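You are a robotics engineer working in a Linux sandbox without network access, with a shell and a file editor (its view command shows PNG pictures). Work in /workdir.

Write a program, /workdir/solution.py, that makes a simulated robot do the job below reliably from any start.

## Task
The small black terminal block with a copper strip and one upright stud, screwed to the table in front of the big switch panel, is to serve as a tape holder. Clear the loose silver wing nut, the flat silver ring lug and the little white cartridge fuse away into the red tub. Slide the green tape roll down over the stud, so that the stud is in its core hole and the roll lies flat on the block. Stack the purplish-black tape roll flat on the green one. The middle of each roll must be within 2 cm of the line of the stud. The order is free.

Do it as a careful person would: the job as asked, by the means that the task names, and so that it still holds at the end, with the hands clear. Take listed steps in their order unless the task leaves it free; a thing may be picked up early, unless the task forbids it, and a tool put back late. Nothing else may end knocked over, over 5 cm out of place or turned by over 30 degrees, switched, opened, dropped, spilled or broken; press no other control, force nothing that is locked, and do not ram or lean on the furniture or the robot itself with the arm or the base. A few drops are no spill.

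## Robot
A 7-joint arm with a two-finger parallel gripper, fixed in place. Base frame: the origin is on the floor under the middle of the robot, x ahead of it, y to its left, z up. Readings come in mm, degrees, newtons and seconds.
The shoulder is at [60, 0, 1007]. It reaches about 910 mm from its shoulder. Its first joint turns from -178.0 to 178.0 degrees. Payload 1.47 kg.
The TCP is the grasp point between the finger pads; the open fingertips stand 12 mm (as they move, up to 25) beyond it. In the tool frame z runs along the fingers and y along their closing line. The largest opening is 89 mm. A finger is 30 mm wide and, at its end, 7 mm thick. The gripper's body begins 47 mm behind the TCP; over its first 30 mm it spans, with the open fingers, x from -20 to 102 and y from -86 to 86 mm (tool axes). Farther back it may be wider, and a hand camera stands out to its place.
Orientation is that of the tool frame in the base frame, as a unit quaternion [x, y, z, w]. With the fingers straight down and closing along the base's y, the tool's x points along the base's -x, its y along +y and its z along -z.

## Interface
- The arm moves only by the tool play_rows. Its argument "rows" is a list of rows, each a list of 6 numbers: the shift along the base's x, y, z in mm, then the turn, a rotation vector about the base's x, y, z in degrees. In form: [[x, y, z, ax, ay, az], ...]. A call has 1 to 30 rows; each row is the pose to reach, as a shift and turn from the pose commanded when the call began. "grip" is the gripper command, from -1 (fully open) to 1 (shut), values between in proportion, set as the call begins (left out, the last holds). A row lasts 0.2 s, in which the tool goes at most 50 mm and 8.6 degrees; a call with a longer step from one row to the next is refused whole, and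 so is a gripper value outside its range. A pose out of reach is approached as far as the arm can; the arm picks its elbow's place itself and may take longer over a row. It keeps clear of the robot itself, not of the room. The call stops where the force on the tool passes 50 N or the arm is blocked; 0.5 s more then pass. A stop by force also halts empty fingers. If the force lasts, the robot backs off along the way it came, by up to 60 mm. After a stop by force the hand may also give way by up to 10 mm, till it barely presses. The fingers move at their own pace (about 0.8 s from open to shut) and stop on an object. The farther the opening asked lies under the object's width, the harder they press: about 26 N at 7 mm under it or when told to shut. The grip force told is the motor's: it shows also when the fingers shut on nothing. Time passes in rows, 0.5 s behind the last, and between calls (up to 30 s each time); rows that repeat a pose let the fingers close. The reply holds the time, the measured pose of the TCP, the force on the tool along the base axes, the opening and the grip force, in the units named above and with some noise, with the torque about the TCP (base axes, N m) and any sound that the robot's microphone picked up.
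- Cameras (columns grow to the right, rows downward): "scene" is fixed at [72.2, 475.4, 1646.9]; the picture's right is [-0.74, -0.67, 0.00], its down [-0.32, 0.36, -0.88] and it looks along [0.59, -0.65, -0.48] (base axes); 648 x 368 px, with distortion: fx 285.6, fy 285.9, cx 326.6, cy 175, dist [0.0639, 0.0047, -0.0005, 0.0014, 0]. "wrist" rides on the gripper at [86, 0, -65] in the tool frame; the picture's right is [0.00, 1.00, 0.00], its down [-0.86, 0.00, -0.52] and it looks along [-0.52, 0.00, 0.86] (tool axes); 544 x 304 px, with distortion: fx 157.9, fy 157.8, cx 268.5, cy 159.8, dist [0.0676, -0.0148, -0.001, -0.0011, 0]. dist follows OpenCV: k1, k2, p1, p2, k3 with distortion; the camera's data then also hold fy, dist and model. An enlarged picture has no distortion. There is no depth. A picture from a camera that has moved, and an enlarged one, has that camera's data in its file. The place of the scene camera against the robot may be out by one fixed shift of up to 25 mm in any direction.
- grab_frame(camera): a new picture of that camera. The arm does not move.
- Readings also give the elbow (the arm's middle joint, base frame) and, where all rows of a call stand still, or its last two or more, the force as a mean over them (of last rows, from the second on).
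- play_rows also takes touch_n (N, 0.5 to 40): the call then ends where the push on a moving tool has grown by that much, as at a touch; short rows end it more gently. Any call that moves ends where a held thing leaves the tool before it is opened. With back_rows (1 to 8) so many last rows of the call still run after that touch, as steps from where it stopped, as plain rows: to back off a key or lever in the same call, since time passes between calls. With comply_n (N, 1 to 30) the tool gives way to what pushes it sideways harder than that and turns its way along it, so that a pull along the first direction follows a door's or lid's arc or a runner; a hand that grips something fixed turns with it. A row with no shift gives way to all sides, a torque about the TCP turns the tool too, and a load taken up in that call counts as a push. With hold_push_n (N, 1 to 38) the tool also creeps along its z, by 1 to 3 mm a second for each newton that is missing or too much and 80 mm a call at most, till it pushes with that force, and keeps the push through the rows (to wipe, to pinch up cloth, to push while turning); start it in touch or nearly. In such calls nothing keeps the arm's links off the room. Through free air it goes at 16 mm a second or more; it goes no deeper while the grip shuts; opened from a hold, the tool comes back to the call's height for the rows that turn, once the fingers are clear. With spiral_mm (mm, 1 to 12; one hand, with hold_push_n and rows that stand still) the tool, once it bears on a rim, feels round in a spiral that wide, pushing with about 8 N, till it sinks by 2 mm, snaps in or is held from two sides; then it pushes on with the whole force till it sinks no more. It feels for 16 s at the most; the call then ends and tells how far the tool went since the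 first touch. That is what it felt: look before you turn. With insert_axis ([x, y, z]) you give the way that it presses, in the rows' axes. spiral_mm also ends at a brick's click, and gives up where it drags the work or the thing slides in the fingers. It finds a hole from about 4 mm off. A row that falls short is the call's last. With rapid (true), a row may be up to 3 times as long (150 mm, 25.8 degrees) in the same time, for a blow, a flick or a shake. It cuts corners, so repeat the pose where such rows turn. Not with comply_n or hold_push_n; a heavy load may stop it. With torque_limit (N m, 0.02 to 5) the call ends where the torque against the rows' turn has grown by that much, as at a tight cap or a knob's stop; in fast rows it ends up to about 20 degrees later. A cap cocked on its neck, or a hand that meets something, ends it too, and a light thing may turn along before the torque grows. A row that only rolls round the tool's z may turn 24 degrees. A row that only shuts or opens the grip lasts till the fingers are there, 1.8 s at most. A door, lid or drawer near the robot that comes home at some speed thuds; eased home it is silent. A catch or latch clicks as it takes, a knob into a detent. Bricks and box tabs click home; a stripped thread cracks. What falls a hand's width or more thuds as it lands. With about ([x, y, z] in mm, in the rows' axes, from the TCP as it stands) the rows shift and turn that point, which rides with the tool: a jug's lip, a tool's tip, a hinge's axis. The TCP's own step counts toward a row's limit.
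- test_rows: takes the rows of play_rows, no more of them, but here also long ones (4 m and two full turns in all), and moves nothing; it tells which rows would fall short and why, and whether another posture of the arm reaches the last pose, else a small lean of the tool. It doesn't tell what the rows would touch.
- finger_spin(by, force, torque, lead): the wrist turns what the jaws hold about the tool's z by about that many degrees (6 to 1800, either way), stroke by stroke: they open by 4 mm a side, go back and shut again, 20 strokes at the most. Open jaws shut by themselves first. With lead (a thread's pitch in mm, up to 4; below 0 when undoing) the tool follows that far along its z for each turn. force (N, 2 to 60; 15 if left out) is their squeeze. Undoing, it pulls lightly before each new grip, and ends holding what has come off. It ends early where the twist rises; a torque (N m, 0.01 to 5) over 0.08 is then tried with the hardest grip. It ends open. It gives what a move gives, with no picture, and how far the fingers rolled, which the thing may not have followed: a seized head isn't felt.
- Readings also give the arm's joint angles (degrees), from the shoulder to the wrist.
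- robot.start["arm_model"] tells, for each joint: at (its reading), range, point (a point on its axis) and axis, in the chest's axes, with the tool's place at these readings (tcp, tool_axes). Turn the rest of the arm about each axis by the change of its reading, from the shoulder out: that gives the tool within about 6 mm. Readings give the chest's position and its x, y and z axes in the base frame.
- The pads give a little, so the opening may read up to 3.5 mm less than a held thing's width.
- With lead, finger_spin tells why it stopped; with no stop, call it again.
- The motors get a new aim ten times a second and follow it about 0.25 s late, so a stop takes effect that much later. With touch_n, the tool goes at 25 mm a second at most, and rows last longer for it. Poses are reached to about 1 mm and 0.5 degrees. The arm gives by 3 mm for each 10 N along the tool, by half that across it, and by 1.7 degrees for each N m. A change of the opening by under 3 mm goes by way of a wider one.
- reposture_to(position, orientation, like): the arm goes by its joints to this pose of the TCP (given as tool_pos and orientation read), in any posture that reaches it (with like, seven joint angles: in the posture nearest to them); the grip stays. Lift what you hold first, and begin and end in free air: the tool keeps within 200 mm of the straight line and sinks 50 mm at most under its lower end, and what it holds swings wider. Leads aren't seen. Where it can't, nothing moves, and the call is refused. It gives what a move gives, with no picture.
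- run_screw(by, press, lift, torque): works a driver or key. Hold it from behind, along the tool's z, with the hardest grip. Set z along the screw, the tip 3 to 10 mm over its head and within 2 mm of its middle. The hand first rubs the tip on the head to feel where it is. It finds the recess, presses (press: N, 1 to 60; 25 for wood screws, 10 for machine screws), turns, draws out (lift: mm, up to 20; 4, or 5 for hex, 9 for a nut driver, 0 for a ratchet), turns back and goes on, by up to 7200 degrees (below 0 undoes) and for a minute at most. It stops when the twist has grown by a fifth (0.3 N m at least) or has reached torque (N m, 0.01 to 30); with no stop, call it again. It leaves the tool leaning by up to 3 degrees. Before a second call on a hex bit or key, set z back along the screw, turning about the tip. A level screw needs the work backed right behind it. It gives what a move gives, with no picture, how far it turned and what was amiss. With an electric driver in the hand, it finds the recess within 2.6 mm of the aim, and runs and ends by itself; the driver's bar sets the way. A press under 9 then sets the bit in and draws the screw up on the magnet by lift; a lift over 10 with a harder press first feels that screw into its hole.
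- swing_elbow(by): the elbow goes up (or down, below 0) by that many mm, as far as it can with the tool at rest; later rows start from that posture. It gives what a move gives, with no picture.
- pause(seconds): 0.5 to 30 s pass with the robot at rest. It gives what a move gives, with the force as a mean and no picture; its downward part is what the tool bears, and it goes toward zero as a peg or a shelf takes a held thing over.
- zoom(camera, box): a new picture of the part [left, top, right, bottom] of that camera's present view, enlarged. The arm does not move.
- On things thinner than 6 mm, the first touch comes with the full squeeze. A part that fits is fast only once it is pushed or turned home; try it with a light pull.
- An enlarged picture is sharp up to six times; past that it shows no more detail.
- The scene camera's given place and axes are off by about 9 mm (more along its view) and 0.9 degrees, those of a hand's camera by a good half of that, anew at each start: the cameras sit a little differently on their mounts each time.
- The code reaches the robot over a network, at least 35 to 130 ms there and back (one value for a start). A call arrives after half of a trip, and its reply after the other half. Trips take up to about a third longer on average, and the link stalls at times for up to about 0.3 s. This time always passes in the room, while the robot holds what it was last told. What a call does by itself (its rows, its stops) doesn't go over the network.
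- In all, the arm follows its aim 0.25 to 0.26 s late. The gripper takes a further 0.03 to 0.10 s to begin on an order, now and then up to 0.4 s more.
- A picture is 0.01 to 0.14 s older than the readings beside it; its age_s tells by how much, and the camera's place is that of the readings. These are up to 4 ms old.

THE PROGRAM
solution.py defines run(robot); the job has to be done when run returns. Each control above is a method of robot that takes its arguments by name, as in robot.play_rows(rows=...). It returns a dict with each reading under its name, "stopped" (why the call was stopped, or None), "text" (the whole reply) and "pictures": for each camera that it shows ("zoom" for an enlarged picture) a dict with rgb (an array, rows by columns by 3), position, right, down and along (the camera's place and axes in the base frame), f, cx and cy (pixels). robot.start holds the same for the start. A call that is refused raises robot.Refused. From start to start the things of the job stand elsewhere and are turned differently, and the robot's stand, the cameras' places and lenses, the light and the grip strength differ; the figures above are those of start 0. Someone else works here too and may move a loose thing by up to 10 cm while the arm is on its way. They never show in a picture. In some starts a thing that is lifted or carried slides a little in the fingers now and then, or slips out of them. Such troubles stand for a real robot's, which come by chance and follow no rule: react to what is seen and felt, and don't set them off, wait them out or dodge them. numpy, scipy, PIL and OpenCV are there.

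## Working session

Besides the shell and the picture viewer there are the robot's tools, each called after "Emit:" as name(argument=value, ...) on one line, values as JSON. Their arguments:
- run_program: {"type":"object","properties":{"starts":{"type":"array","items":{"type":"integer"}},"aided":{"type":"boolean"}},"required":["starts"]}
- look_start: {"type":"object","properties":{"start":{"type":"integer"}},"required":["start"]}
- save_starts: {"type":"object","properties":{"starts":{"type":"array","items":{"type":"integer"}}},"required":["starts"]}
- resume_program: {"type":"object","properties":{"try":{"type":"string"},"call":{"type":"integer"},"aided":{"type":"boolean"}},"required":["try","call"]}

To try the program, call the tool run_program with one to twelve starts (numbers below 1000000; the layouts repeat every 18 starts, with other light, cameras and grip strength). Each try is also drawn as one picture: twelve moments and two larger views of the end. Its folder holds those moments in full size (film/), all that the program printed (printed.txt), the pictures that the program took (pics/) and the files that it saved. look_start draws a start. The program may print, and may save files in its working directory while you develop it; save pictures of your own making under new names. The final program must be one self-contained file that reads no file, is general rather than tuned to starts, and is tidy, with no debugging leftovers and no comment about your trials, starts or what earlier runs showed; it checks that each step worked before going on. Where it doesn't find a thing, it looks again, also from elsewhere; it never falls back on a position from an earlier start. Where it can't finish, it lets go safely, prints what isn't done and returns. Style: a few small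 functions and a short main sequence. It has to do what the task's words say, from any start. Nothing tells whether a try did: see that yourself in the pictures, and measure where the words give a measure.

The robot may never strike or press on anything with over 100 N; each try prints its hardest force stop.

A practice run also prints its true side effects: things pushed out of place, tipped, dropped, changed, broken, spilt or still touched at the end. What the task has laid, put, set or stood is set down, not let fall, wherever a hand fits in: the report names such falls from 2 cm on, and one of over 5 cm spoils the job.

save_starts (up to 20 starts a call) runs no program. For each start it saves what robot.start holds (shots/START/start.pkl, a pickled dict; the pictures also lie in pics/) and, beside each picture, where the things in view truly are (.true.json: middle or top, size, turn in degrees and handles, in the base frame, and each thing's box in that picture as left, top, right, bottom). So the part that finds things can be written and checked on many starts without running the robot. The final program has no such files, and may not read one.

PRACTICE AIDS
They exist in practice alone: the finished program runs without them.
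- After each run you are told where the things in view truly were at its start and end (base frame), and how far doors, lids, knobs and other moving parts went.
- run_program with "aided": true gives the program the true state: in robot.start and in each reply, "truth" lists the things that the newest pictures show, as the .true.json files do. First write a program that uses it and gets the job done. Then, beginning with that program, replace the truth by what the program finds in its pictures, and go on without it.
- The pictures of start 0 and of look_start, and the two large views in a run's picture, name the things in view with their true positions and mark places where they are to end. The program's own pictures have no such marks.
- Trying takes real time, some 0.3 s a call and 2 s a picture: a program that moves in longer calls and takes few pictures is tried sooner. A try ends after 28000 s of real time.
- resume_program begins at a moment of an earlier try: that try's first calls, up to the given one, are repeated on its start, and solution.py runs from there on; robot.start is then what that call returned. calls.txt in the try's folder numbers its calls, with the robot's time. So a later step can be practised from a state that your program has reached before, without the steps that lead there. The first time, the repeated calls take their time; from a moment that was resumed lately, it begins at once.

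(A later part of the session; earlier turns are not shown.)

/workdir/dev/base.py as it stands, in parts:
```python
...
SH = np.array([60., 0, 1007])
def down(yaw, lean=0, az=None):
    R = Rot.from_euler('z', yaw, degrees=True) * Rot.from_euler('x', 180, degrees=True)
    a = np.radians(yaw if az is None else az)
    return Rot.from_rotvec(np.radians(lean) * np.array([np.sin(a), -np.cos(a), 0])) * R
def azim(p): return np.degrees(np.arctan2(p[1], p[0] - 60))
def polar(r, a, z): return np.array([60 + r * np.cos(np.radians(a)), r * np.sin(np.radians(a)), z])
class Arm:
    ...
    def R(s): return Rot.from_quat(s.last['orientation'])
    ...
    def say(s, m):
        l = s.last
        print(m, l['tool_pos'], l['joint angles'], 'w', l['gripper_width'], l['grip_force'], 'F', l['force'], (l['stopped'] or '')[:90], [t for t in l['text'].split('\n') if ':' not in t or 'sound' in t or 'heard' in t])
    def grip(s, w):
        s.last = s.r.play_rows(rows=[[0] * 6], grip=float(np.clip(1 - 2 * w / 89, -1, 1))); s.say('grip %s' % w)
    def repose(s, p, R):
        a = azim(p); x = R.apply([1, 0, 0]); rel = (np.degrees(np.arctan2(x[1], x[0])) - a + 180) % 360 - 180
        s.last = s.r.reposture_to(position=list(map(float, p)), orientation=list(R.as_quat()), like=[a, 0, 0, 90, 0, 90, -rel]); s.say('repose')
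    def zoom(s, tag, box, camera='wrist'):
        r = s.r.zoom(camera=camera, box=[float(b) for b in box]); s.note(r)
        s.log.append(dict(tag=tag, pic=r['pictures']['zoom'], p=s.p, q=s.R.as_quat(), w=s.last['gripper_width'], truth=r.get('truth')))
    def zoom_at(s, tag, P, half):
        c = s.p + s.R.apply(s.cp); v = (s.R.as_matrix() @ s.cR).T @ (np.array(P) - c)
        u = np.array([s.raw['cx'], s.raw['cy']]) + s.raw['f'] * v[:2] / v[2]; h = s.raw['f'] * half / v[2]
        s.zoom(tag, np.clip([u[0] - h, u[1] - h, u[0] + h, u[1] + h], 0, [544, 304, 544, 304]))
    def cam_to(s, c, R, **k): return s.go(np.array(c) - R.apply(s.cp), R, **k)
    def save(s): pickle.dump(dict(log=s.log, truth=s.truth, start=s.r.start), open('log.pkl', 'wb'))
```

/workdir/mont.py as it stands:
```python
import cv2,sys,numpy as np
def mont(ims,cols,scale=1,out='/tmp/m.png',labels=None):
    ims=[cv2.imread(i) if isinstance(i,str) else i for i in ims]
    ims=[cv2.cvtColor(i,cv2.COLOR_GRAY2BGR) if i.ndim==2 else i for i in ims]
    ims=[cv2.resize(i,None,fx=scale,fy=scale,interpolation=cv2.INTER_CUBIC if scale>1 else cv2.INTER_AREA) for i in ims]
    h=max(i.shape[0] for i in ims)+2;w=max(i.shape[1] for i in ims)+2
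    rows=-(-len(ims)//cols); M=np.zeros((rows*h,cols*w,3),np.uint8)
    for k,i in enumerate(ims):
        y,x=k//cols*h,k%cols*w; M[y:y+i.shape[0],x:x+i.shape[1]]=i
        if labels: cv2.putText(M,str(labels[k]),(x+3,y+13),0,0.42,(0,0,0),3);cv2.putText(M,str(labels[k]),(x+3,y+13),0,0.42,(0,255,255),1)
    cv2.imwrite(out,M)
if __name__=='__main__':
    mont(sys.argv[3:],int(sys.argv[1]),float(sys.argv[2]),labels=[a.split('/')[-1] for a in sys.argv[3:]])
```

Emit:
run_program(starts=[17], aided=true)

```text
start 17: the program ran to its end; ended at 16 s after 12 calls; force stops 0; side effects: none; picture: runs/005_start17/film.png
truly, at the start (base frame, mm): wing nut middle [426.0, -440.0, 949.0], turned -63.0 degrees; dead cell tub middle [226.0, -612.0, 962.0], turned -50.0 degrees; ring lug middle [503.0, -591.0, 943.0], turned 148.0 degrees; cartridge fuse middle [491.0, -365.0, 943.0], turned -99.0 degrees; insulating tape middle [372.0, -362.0, 949.0], turned 180.0 degrees; terminal post middle [523.0, -452.0, 953.0], turned -135.0 degrees; tape roll middle [108.0, -412.0, 950.0], turned -137.0 degrees
truly, at the end (base frame, mm): dead cell tub middle [226.0, -612.0, 962.0], turned -50.0 degrees; ring lug middle [503.0, -591.0, 943.0], turned 148.0 degrees; cartridge fuse middle [491.0, -365.0, 943.0], turned -99.0 degrees; terminal post middle [523.0, -452.0, 953.0], turned -135.0 degrees; tape roll middle [108.0, -412.0, 950.0], turned -137.0 degrees; nav lamp switch middle [572.0, -642.0, 1020.0], turned to -15.0 degrees (shut -15.0, open 15.0); blower switch middle [529.0, -685.0, 1020.0], turned to -15.0 degrees (shut -15.0, open 15.0); scorched fuse middle [485.0, -732.0, 1026.0], turned -135.0 degrees; main switch middle [633.0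, -597.0, 1028.0], turned to 0.0 degrees (shut 0.0, open 90.0); machine screw middle [402.0, -549.0, 948.0], turned -147.0 degrees; machine screw middle [425.0, -572.0, 948.0], turned -127.0 degrees; screw tray middle [396.0, -580.0, 951.0], turned -135.0 degrees; machine screw middle [374.0, -580.0, 948.0], turned -137.0 degrees; machine screw middle [397.0, -603.0, 948.0], turned -117.0 degrees; new fuse middle [439.0, -778.0, 1026.0], turned -135.0 degrees; AA cell middle [281.0, -663.0, 951.0], turned -135.0 degrees
truly, parts that move: nav lamp switch turns from -15 (shut) to 15 (open) degrees: -15 at the start, -15 to -15 on the way, -15 at the end; blower switch turns from -15 (shut) to 15 (open) degrees: -15 at the start, -15 to -15 on the way, -15 at the end; main switch turns from 0 (shut) to 90 (open) degrees: 0 at the start, 0 to 0 on the way, 0 at the end
repose [344.2, -411.5, 1199.6] [-25.9, -18.2, -23.8, 106.9, -11.2, 60.2, 7.9] w 88.8 0.1 F [-0.6, 0.0, 0.0]  []
go [ 421.9 -524.7 1300. ] [422.8, -524.4, 1300.1] [-84.3, -0.9, 28.4, 116.2, -1.4, -25.5, 1.6] w 88.8 0.1 F [-1.1, 0.0, -0.3]  []
go [ 421.9 -524.7 1300. ] [420.6, -525.1, 1300.5] [-78.5, -1.1, 22.6, 116.3, -0.8, -25.2, 86.3] w 88.8 0.0 F [-0.3, -0.4, -0.2]  []
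grip 18 [420.6, -525.1, 1300.5] [-78.5, -1.1, 22.6, 116.3, -0.8, -25.2, 86.3] w 18.5 0.0 F [-0.4, -0.6, -0.6]  []
go [ 421.9 -524.7 1300. ] [421.8, -524.6, 1299.9] [-72.6, -0.8, 17.4, 116.3, 1.3, -25.8, 171.0] w 18.5 0.1 F [0.6, -0.6, -0.3]  []
grip 45 [421.9, -524.5, 1299.9] [-72.6, -0.8, 17.4, 116.3, 1.5, -25.8, 170.8] w 45.0 0.0 F [-0.1, 0.4, -0.5]  []
grip 89 [422.0, -524.5, 1299.9] [-72.5, -0.8, 17.4, 116.3, 1.5, -25.8, 170.8] w 88.6 0.1 F [-0.3, -0.3, -0.7]  []
```

```bash
cd /workdir/runs/005_start17; python3 - <<'E'
import pickle,sys,cv2,numpy as np;sys.path.insert(0,'/workdir')
from scipy.spatial.transform import Rotation as Rot
from mont import mont
L=pickle.load(open('log.pkl','rb'))['log']
ims=[]
for l in L:
    p=l['pic'];R=Rot.from_quat(l['q'])
    s=4;u,v=np.meshgrid(np.arange(-110,110,1/s),np.arange(-130,40,1/s))
    X=np.stack([0*u-12,u,v],-1) if l['tag'][0]=='x' else np.stack([u+20,0*u,v],-1)
    W=X@R.as_matrix().T+l['p']-p['position']
    z=W@p['along'];m=cv2.remap(p['rgb'],(p['cx']+p['f']*(W@p['right'])/z).astype('f'),(p['cy']+p['f']*(W@p['down'])/z).astype('f'),cv2.INTER_CUBIC)
    m=(255*(m/255.)**0.55).astype('u1')[...,::-1].copy()
    m[::40,::3]=(0,255,255);m[::3,::40]=(0,255,255)
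    ims.append(m)
mont(ims,2,1,labels=[l['tag'] for l in L])
E
```

```text
(no output)
```

View /tmp/m.png

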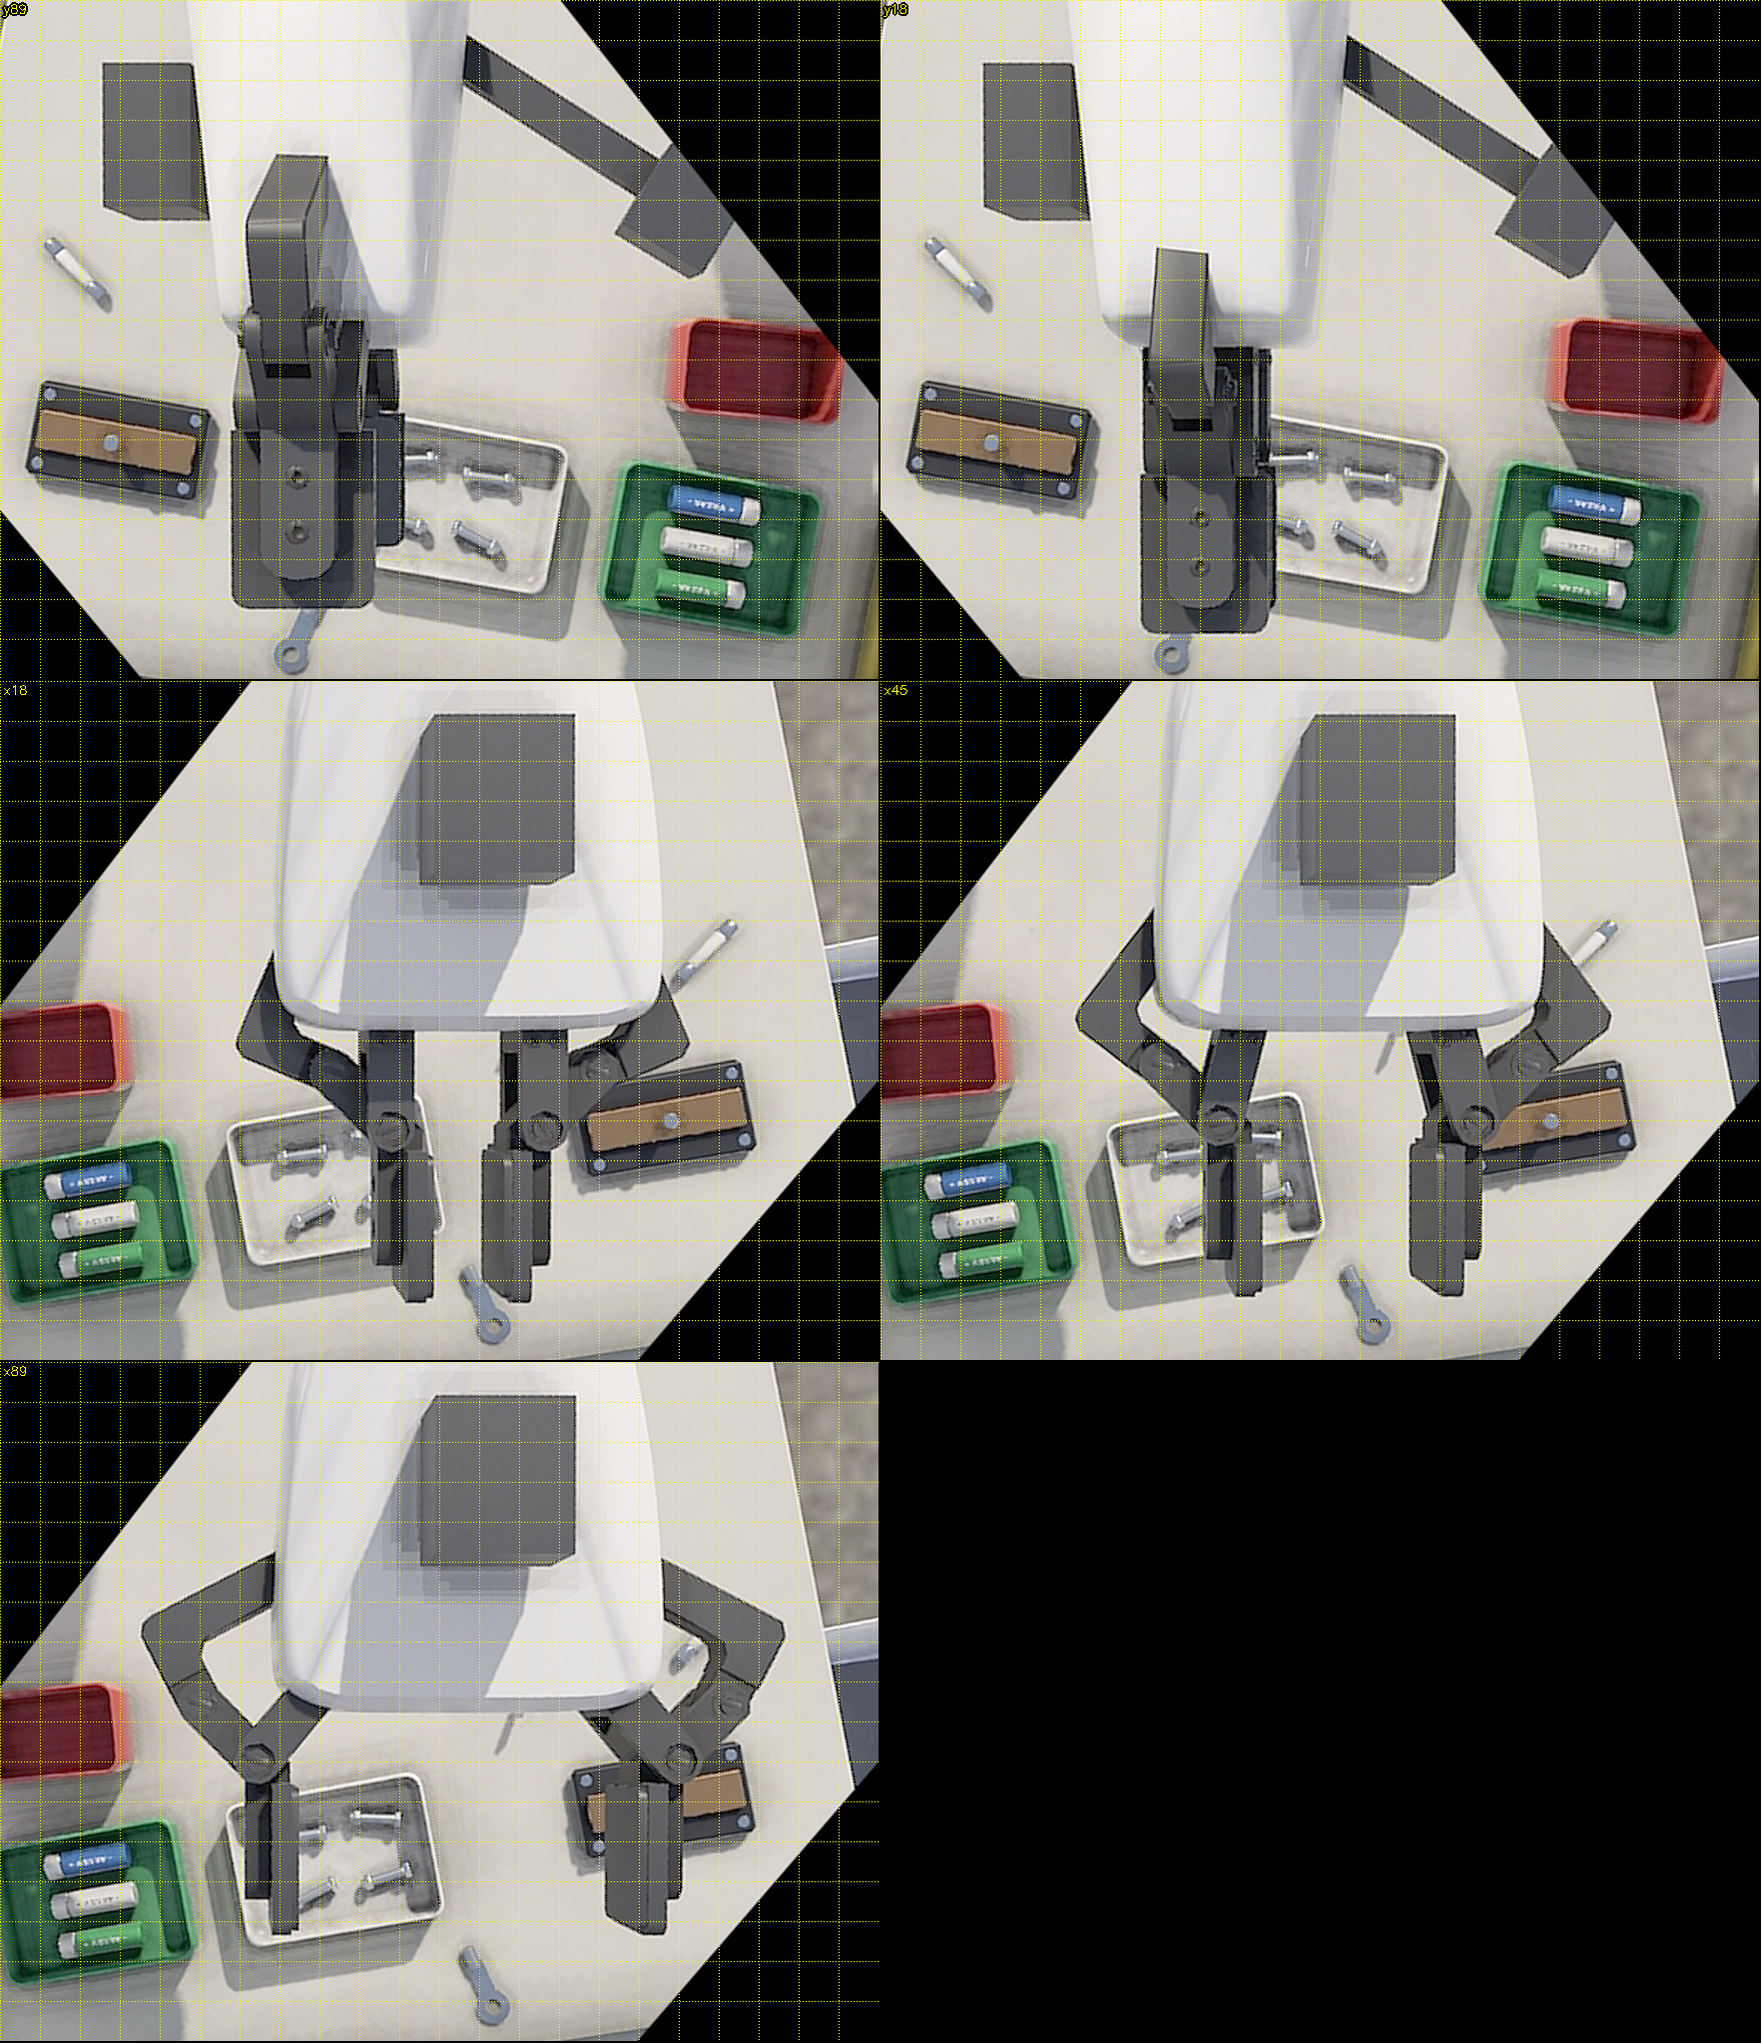

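```bash
cd /workdir/dev; cat >> base.py <<'E'
def att(h, pitch=0, roll=0): return Rot.from_euler('ZYX', [h, -pitch, 180 + roll], degrees=True)
def stretch(p, R):
    z = R.apply([0, 0, 1]); v = np.array(p) - 247 * z - SH; a = v @ z
    return np.hypot(a, np.linalg.norm(v - a * z) - 76)
E
cat > e2.py <<'E'
def run(robot):
    a = Arm(robot)
    post = a.truth.get('terminal post'); P = np.array(post['centre']); ta = post['yaw'] + 90
    az0 = azim(P) + 12 + np.random.uniform(-8, 15)
    R = att(az0, 25); a.repose(polar(560, az0, 1310) - R.apply(a.cp), R)
    for k in range(4):
        az = az0 - 30 * k
        a.cam_to(polar(560, az, 1310), att(az, 25))
        a.zoom('far', [150, 5, 390, 140]); a.zoom('near', [150, 115, 390, 250])
        if k == 1: a.zoom('wide', [0, 0, 544, 304])
    az = azim(P) - 10
    T = polar(np.hypot(P[0] - 60, P[1]) + 40, az, 960)
    for rel, r, z, lean, da in ((0, 560, 1250, 30, -8), (70, 600, 1200, 20, -5), (130, 520, 1150, 12, 0), (-70, 600, 1200, 20, 5), (-130, 520, 1150, 12, 0)):
        R = down(az + rel, lean, az); c = polar(r, az + da, z)
        if rel == -70: a.cam_to(polar(560, az, 1220), att(az, 20))
        print(stretch(c - R.apply(a.cp), R))
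        a.cam_to(c, R); a.zoom_at('cal', T, 130)
    a.cam_to(polar(560, az, 1220), att(az, 20))
    a.grip(20)
    for n in ['wing nut', 'ring lug', 'terminal post', 'cartridge fuse', 'insulating tape', 'tape roll', 'dead cell tub']:
        if n not in a.truth: print('MISSING', n); continue
        t = a.truth[n]; T = np.array(t['centre'], float); az = azim(T); r = np.hypot(T[0] - 60, T[1])
        c = np.r_[T[:2] + np.random.uniform(-8, 8, 2), 1140.]
        for pitch in (15, 20, 25, 30, 35, 40):
            R = att(az, pitch)
            if stretch(c - R.apply(a.cp), R) < 625: break
        a.cam_to(c, R); a.zoom_at(n, T, 62)
    a.save()
    print({n: t['centre'] for n, t in a.truth.items() if n == 'cartridge fuse'})
E
sed -i 's/^        print(m, l\[/        if VERBOSE or l["stopped"]: print(m, l[/' base.py; (echo "VERBOSE = False"; cat base.py e2.py) > ../solution.py
```

```text
(no output)
```

Emit:
run_program(starts=[6,11,12,2], aided=true)

```text
start 6: the program ran to its end; ended at 50 s after 41 calls; force stops 0; side effects: none; picture: runs/006_start6/film.png
truly, at the start (base frame, mm): wing nut middle [513.0, -413.0, 949.0], turned -27.0 degrees; dead cell tub middle [572.0, -268.0, 962.0], turned 176.0 degrees; ring lug middle [699.0, -92.0, 943.0], turned 143.0 degrees; insulating tape middle [620.0, -80.0, 949.0], turned -90.0 degrees; terminal post middle [790.0, -50.0, 953.0], turned -90.0 degrees; tape roll middle [687.0, -267.0, 950.0], turned 81.0 degrees
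truly, at the end (base frame, mm): wing nut middle [513.0, -413.0, 949.0], turned -27.0 degrees; dead cell tub middle [572.0, -268.0, 962.0], turned 176.0 degrees; ring lug middle [699.0, -92.0, 943.0], turned 143.0 degrees; insulating tape middle [620.0, -80.0, 949.0], turned -90.0 degrees; terminal post middle [790.0, -50.0, 953.0], turned -90.0 degrees; tape roll middle [687.0, -267.0, 950.0], turned 81.0 degrees; screw tray middle [790.0, -230.0, 951.0], turned -90.0 degrees; AA cell middle [767.0, -370.0, 951.0], turned -90.0 degrees; AA cell middle [790.0, -370.0, 951.0], turned -90.0 degrees; cell tray middle [790.0, -370.0, 951.0], turned -90.0 degrees; AA cell middle [813.0, -370.0, 951.0], turned -90.0 degrees; cell tester middle [810.0, -510.0, 958.0], turned -90.0 degrees; blower switch middle [959.0, -210.0, 1020.0], turned to -15.0 degrees (shut -15.0, open 15.0)
truly, parts that move: main switch turns from 0 (shut) to 90 (open) degrees: 0 at the start, 0 to 0 on the way, 0 at the end; blower switch turns from -15 (shut) to 15 (open) degrees: -15 at the start, -15 to -15 on the way, -15 at the end; nav lamp switch turns from -15 (shut) to 15 (open) degrees: -15 at the start, -15 to -15 on the way, -15 at the end; float switch turns from 0 (shut) to 35 (open) degrees: -0 at the start, -0 to -0 on the way, -0 at the end
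459.38870482700975
558.2776738048598
562.8782939378258
561.5103695654503
565.0485423614977
{'cartridge fuse': [852.0, -137.0, 943.0]}

start 11: the program ran to its end; ended at 49 s after 41 calls; force stops 0; side effects: none; picture: runs/006_start11/film.png
truly, at the start (base frame, mm): wing nut middle [500.0, -352.0, 949.0], turned -78.0 degrees; dead cell tub middle [609.0, -379.0, 962.0], turned 13.0 degrees; ring lug middle [481.0, -184.0, 943.0], turned -3.0 degrees; insulating tape middle [633.0, -16.0, 949.0], turned 149.0 degrees; terminal post middle [790.0, 0.0, 953.0], turned -90.0 degrees; tape roll middle [561.0, -208.0, 950.0], turned -9.0 degrees
truly, at the end (base frame, mm): wing nut middle [500.0, -352.0, 949.0], turned -78.0 degrees; dead cell tub middle [609.0, -379.0, 962.0], turned 13.0 degrees; ring lug middle [481.0, -184.0, 943.0], turned -3.0 degrees; cartridge fuse middle [713.0, -28.0, 943.0], turned -146.0 degrees; insulating tape middle [633.0, -16.0, 949.0], turned 149.0 degrees; tape roll middle [561.0, -208.0, 950.0], turned -9.0 degrees; AA cell middle [767.0, -320.0, 951.0], turned -90.0 degrees; AA cell middle [790.0, -320.0, 951.0], turned -90.0 degrees; cell tray middle [790.0, -320.0, 951.0], turned -90.0 degrees; test key middle [768.0, -480.0, 968.0], slid to -0.0 (shut 0.0, open 3.0); AA cell middle [813.0, -320.0, 951.0], turned -90.0 degrees; machine screw middle [774.0, -196.0, 948.0], turned -92.0 degrees; cell tester middle [810.0, -460.0, 958.0], turned -90.0 degrees; screw tray middle [790.0, -180.0, 951.0], turned -90.0 degrees; machine screw middle [772.0, -154.0, 948.0], turned -102.0 degrees; machine screw middle [807.0, -196.0, 948.0], turned -72.0 degrees
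truly, parts that move: nav lamp switch turns from -15 (shut) to 15 (open) degrees: -15 at the start, -15 to -15 on the way, -15 at the end; blower switch turns from -15 (shut) to 15 (open) degrees: -15 at the start, -15 to -15 on the way, -15 at the end; test key slides from 0 (shut) to 3 (open) mm: -0 at the start, -0 to -0 on the way, -0 at the end; main switch turns from 0 (shut) to 90 (open) degrees: 0 at the start, 0 to 0 on the way, 0 at the end
458.94172797284085
558.5678119354869
563.4305180944059
561.0402341845705
565.0893936735777
{'cartridge fuse': [713.0, -28.0, 943.0]}

start 12: the program ran to its end; ended at 49 s after 41 calls; force stops 0; side effects: none; picture: runs/006_start12/film.png
truly, at the start (base frame, mm): wing nut middle [362.0, -99.0, 949.0], turned 26.0 degrees; dead cell tub middle [542.0, -504.0, 962.0], turned -30.0 degrees; ring lug middle [430.0, -58.0, 943.0], turned 143.0 degrees; insulating tape middle [516.0, -47.0, 949.0], turned 168.0 degrees; terminal post middle [690.0, 0.0, 953.0], turned -90.0 degrees; tape roll middle [463.0, -164.0, 950.0], turned 80.0 degrees
truly, at the end (base frame, mm): wing nut middle [362.0, -99.0, 949.0], turned 26.0 degrees; dead cell tub middle [542.0, -504.0, 962.0], turned -30.0 degrees; ring lug middle [430.0, -58.0, 943.0], turned 143.0 degrees; insulating tape middle [516.0, -47.0, 949.0], turned 168.0 degrees; terminal post middle [690.0, 0.0, 953.0], turned -90.0 degrees; tape roll middle [463.0, -164.0, 950.0], turned 80.0 degrees; test key middle [668.0, -480.0, 968.0], slid to -0.0 (shut 0.0, open 3.0); cell tester middle [710.0, -460.0, 958.0], turned -90.0 degrees; AA cell middle [667.0, -320.0, 951.0], turned -90.0 degrees; AA cell middle [690.0, -320.0, 951.0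], turned -90.0 degrees; cell tray middle [690.0, -320.0, 951.0], turned -90.0 degrees; minus contact middle [745.0, -432.0, 969.0], slid to -0.0 (shut 0.0, open 4.0); AA cell middle [713.0, -320.0, 951.0], turned -90.0 degrees; battery cable stub middle [670.0, -680.0, 950.0], turned -82.0 degrees; battery cable stub middle [725.0, -670.0, 950.0], turned -94.0 degrees; machine screw middle [674.0, -196.0, 948.0], turned -92.0 degrees
truly, parts that move: main switch turns from 0 (shut) to 90 (open) degrees: 0 at the start, 0 to 0 on the way, 0 at the end; nav lamp switch turns from -15 (shut) to 15 (open) degrees: -15 at the start, -15 to -15 on the way, -15 at the end; blower switch turns from -15 (shut) to 15 (open) degrees: -15 at the start, -15 to -15 on the way, -15 at the end; test key slides from 0 (shut) to 3 (open) mm: -0 at the start, -0 to -0 on the way, -0 at the end; minus contact slides from 0 (shut) to 4 (open) mm: -0 at the start, -0 to -0 on the way, -0 at the end; plus contact slides from 0 (shut) to 0 (open) mm: -0 at the start, -0 to -0 on the way, -0 at the end
458.871021412005
560.8396234720026
565.2177104479778
558.5569833779606
563.6868545888354
{'cartridge fuse': [764.0, -45.0, 943.0]}

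start 2: the program ran to its end; ended at 47 s after 41 calls; force stops 0; side effects: none; picture: runs/006_start2/film.png
truly, at the start (base frame, mm): wing nut middle [560.0, 461.0, 949.0], turned 111.0 degrees; dead cell tub middle [478.0, 68.0, 962.0], turned 80.0 degrees; ring lug middle [394.0, 185.0, 943.0], turned 119.0 degrees; cartridge fuse middle [392.0, 613.0, 943.0], turned -150.0 degrees; insulating tape middle [298.0, 422.0, 949.0], turned -43.0 degrees; terminal post middle [382.0, 523.0, 953.0], turned -45.0 degrees; tape roll middle [159.0, 354.0, 950.0], turned 84.0 degrees
truly, at the end (base frame, mm): wing nut middle [560.0, 461.0, 949.0], turned 111.0 degrees; dead cell tub middle [478.0, 68.0, 962.0], turned 80.0 degrees; ring lug middle [394.0, 185.0, 943.0], turned 119.0 degrees; cartridge fuse middle [392.0, 613.0, 943.0], turned -150.0 degrees; insulating tape middle [298.0, 422.0, 949.0], turned -43.0 degrees; terminal post middle [382.0, 523.0, 953.0], turned -45.0 degrees; tape roll middle [159.0, 354.0, 950.0], turned 84.0 degrees; AA cell middle [592.0, 281.0, 951.0], turned -45.0 degrees; AA cell middle [608.0, 297.0, 951.0], turned -45.0 degrees; cell tray middle [608.0, 297.0, 951.0], turned -45.0 degrees; AA cell middle [624.0, 313.0, 951.0], turned -45.0 degrees; cell tester middle [721.0, 212.0, 958.0], turned -45.0 degrees; screw tray middle [509.0, 396.0, 951.0], turned -45.0 degrees
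truly, parts that move: main switch turns from 0 (shut) to 90 (open) degrees: 0 at the start, 0 to 0 on the way, 0 at the end; nav lamp switch turns from -15 (shut) to 15 (open) degrees: -15 at the start, -15 to -15 on the way, -15 at the end; blower switch turns from -15 (shut) to 15 (open) degrees: -15 at the start, -15 to -15 on the way, -15 at the end; test key slides from 0 (shut) to 3 (open) mm: -0 at the start, -0 to -0 on the way, -0 at the end; plus contact slides from 0 (shut) to 0 (open) mm: -0 at the start, -0 to -0 on the way, -0 at the end; minus contact slides from 0 (shut) to 4 (open) mm: -0 at the start, -0 to -0 on the way, -0 at the end; blower fan turns from 0 (shut) to 360 (open) degrees: 0 at the start, 0 to 0 on the way, 0 at the end
458.16504501344065
559.9106430481843
565.0454771148537
559.3399185958982
564.6629951448259
{'cartridge fuse': [392.0, 613.0, 943.0]}
```

```bash
ls /workdir/runs
```

```text
002_start6
003_start0
004_start7
005_start17
006_start11
006_start12
006_start2
006_start6
```

```bash
cd /workdir/runs/006_start6; python3 - <<'E'
import pickle,sys;sys.path.insert(0,'/workdir')
from mont import mont
D=pickle.load(open('log.pkl','rb'));L=D['log'];print(D['truth']['cartridge fuse'])
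mont([l['pic']['rgb'][:,:,::-1].copy() for l in L],3,1,labels=[l['tag']+' f=%d'%l['pic']['f'] for l in L])
E
python3 -c "
import pickle
for s in (11,12): print(pickle.load(open(f'/workdir/runs/006_start{s}/log.pkl','rb'))['truth']['cartridge fuse'])"
```

```text
{'name': 'cartridge fuse', 'centre': [852.0, -137.0, 943.0], 'size': [40.0, 7.0, 7.0], 'yaw': 19.0, 'tilt': 0, 'foot_top_z': [940.0, 947.0]}
{'name': 'cartridge fuse', 'centre': [713.0, -28.0, 943.0], 'size': [40.0, 7.0, 7.0], 'yaw': -146.0, 'tilt': 0, 'foot_top_z': [940.0, 947.0]}
{'name': 'cartridge fuse', 'centre': [764.0, -45.0, 943.0], 'size': [40.0, 7.0, 7.0], 'yaw': -126.0, 'tilt': 0, 'foot_top_z': [940.0, 947.0]}
```

View /tmp/m.png

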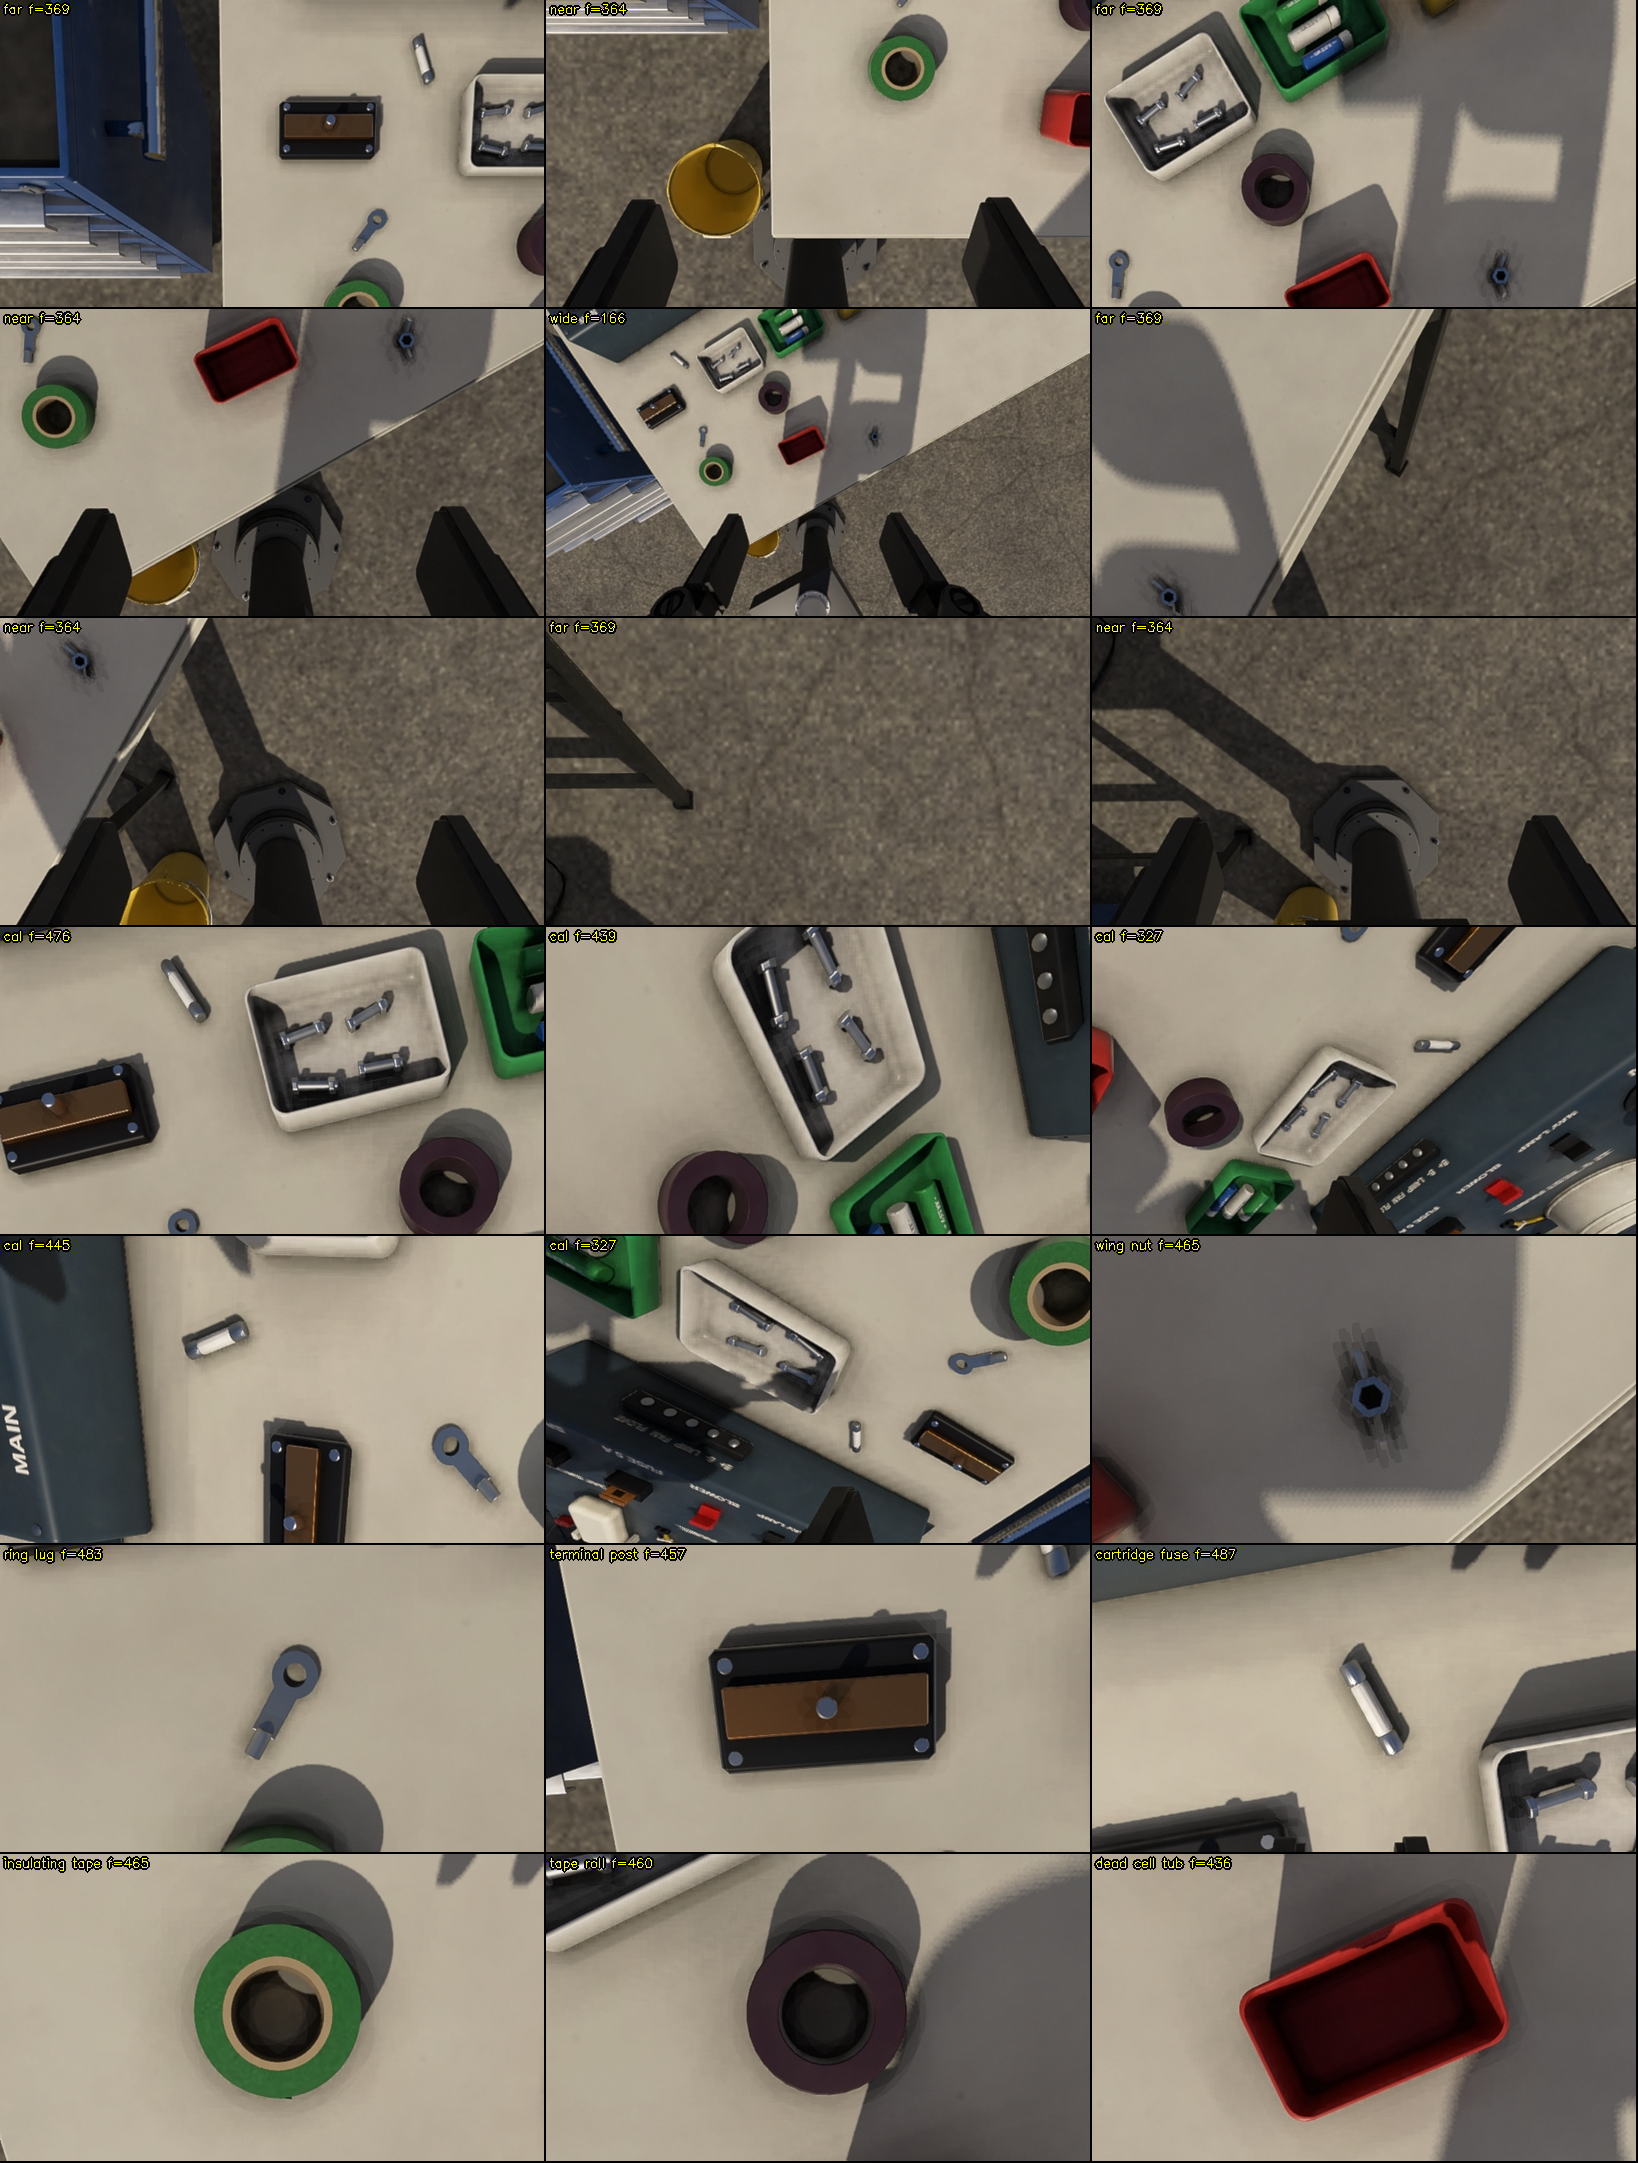

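```bash
cd /workdir/dev; cat > cal1.py <<'E'
import pickle,sys,cv2,glob,itertools,time,numpy as np
sys.path.insert(0,'/workdir')
from mont import mont
from scipy.spatial.transform import Rotation as Rot
from scipy.optimize import least_squares
np.set_printoptions(precision=2,suppress=True,linewidth=200)
def cam(p,e):
    A=np.array([p['right'],p['down'],p['along']]).T
    return p['position']+A@e[:3], A@Rot.from_rotvec(e[3:],degrees=True).as_matrix()
def proj(p,e,X):
    c,A=cam(p,e); v=(X-c)@A; return v[...,:2]/v[...,2:]*p['f']+[p['cx'],p['cy']]
def rays(p,e,uv):
    c,A=cam(p,e); d=np.c_[(uv-[p['cx'],p['cy']])/p['f'],np.ones(len(uv))]@A.T; return c,d/np.linalg.norm(d,axis=1)[:,None]
def ortho(p,e,ctr,half,z,s=1.):
    g=np.arange(-half,half,s); X=np.stack(np.broadcast_arrays(ctr[0]+g[None,:],ctr[1]+g[:,None],z),-1)
    uv=proj(p,e,X).astype('f'); im=cv2.remap(p['rgb'],uv[...,0],uv[...,1],cv2.INTER_CUBIC)
    ok=(uv[...,0]>0)&(uv[...,1]>0)&(uv[...,0]<543)&(uv[...,1]<306)
    return im,ok,uv,X
def stud(D,e):
    l=[l for l in D['log'] if l['tag']=='terminal post'][0]; T=D['truth']['terminal post']['centre']
    im,ok,uv,X=ortho(l['pic'],e,T,16,966,.25); im=im.astype('f')
    b=np.log((im[...,2]+5)/(im[...,0]+5)); m=b>(np.percentile(b,99)+np.median(b))/2
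    n,lab,st,ce=cv2.connectedComponentsWithStats(m.astype('u1')); k=1+np.argmin(np.hypot(*(ce[1:]-64).T)+100*(st[1:,4]<300))
    return X[lab==k].mean(0)[:2]-T[:2]
if __name__=='__main__':
  for f in sorted(glob.glob('/workdir/runs/006*/log.pkl')):
    t0=time.time();D=pickle.load(open(f,'rb')); P=[l['pic'] for l in D['log'] if l['tag'] in('cal','far')]
    T=np.array(D['truth']['terminal post']['centre']); e0=np.zeros(6); F=[]
    for p in P:
        im,ok,uv,X=ortho(p,e0,T,400,955,.7)
        g=cv2.cvtColor(im,cv2.COLOR_RGB2GRAY); sift=cv2.SIFT_create(contrastThreshold=0.02,enable_precise_upscale=True)
        k=sift.detect(g,cv2.erode(ok.astype('u1'),np.ones((15,15))))
        k=list({kk.pt:kk for kk in k}.values())
        for kk in k: kk.angle=0
        k,d=sift.compute(g,k)
        if len(k)<3: continue
        q=np.array([kk.pt for kk in k])*.7-400+T[:2]
        F.append((p,proj(p,e0,np.c_[q,np.full(len(q),955)]),d))
    M=[]
    for (p,u,d),(p2,u2,d2) in itertools.combinations(F,2):
        m=[a for a,b in cv2.BFMatcher().knnMatch(d,d2,k=2) if a.distance<.8*b.distance]
        if m: M.append((p,u[[a.queryIdx for a in m]],p2,u2[[a.trainIdx for a in m]]))
    def res(e,full=False):
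        o=[];Z=[]
        for p,u,p2,u2 in M:
            c,d=rays(p,e,u);c2,d2=rays(p2,e,u2);n=np.cross(d,d2);nn=np.linalg.norm(n,axis=1)
            o.append(n@(c2-c)/nn); Z.append(c+d*(np.sum(np.cross(c2-c,d2)*n,1)/nn**2)[:,None])
        return (np.concatenate(o),np.concatenate(Z)) if full else np.concatenate(o)
    e=e0
    for lim in (15,4,1.5,1):
        r,Z=res(e,True); k=(abs(r)<lim)&(abs(Z[:,2]-990)<80)
        s=least_squares(lambda e:np.r_[res(e)[k]/.4,e[:3]/3,e[3:]/.4],e,loss='soft_l1');e=s.x
    print(f.split('/')[-2],len(r),k.sum(),'rms',r[k].std().round(2),e,np.sqrt(np.diag(np.linalg.inv(s.jac.T@s.jac))),'stud err',stud(D,e0),stud(D,e),np.percentile(Z[k,2],[2,5,10,25,50,90]),round(time.time()-t0,1))
E
python3 cal1.py
```

```text
006_start11 1958 355 rms 0.38 [-0.88  2.95  9.91  0.03  0.21 -0.25] [0.09 0.32 0.49 0.03 0.01 0.01] stud err [ 5.   -0.31] [-0.51  0.73] [ 931.79  934.23  935.91  938.99  943.58 1015.46] 3.0
006_start12 2183 786 rms 0.41 [ 2.86 -0.36  6.54 -0.31 -0.19 -0.14] [0.1  0.15 0.24 0.02 0.02 0.01] stud err [1.3  0.47] [-1.32 -2.  ] [ 930.69  936.58  938.12  940.88  946.24 1013.82] 2.7
006_start2 3250 1125 rms 0.36 [ 4.46  0.77 -0.24  0.28 -0.17  0.37] [0.08 0.16 0.22 0.02 0.01 0.01] stud err [-5.98  2.32] [-2.26  0.18] [ 934.64  938.29  940.15  945.18  993.53 1023.63] 3.0
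006_start6 1446 436 rms 0.39 [-2.29 -4.39  2.59  0.37  0.4   0.22] [0.09 0.22 0.31 0.02 0.01 0.01] stud err [-4.83  0.53] [-0.01  1.29] [929.97 935.34 937.06 939.97 945.06 995.61] 2.8
```

```bash
cd /workdir/dev; cat > e2.py <<'E'
def run(robot):
    a = Arm(robot); rng = np.random.default_rng(int(abs(robot.start['tool_pos'][0]) * 10 + robot.start['pictures']['wrist']['rgb'].sum()))
    post = a.truth.get('terminal post'); P = np.array(post['centre']); ta = post['yaw'] + 90
    az0 = azim(P) + rng.uniform(0, 25)
    R = att(az0, 25); a.repose(polar(580, az0, 1300) - R.apply(a.cp), R)
    for k in range(4):
        az = az0 - 25 * k
        a.cam_to(polar(580, az, 1300), att(az, 30))
        a.zoom('far', [150, 10, 390, 145]); a.zoom('near', [150, 125, 390, 260])
    az = azim(P); r0 = np.hypot(P[0] - 60, P[1]); T = P + [0, 0, 0]
    for rel, r, z, lean in ((0, -150, 1160, 35), (80, -80, 1140, 20), (150, -170, 1110, 10), (-80, -80, 1140, 20), (-150, -170, 1110, 10)):
        R = down(az + rel, lean, az); c = polar(r0 + r, az, z)
        if rel == -80: a.cam_to(polar(560, az, 1200), att(az, 20))
        a.cam_to(c, R); a.zoom_at('cal', T, 65)
    a.cam_to(polar(560, az, 1200), att(az, 20))
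    a.grip(20)
    for n in ['wing nut', 'ring lug', 'terminal post', 'cartridge fuse', 'insulating tape', 'tape roll', 'dead cell tub']:
        if n not in a.truth: print('MISSING', n); continue
        t = a.truth[n]; T = np.array(t['centre'], float); az = azim(T); r = np.hypot(T[0] - 60, T[1])
        c = np.r_[T[:2] + rng.uniform(-8, 8, 2), 1140.]
        for pitch in (20, 25, 30, 35, 40):
            R = att(az, pitch)
            if stretch(c - R.apply(a.cp), R) < 625: break
        a.cam_to(c, R); a.zoom_at(n, T, 75)
        if n == 'wing nut':
            a.cam_to(c + polar(-90, az, 0) - [60, 0, 0], att(az, 35)); a.zoom_at('oblique', T, 75)
    a.save()
E
(echo "VERBOSE = False"; cat base.py e2.py) > ../solution.py
```

```text
(no output)
```

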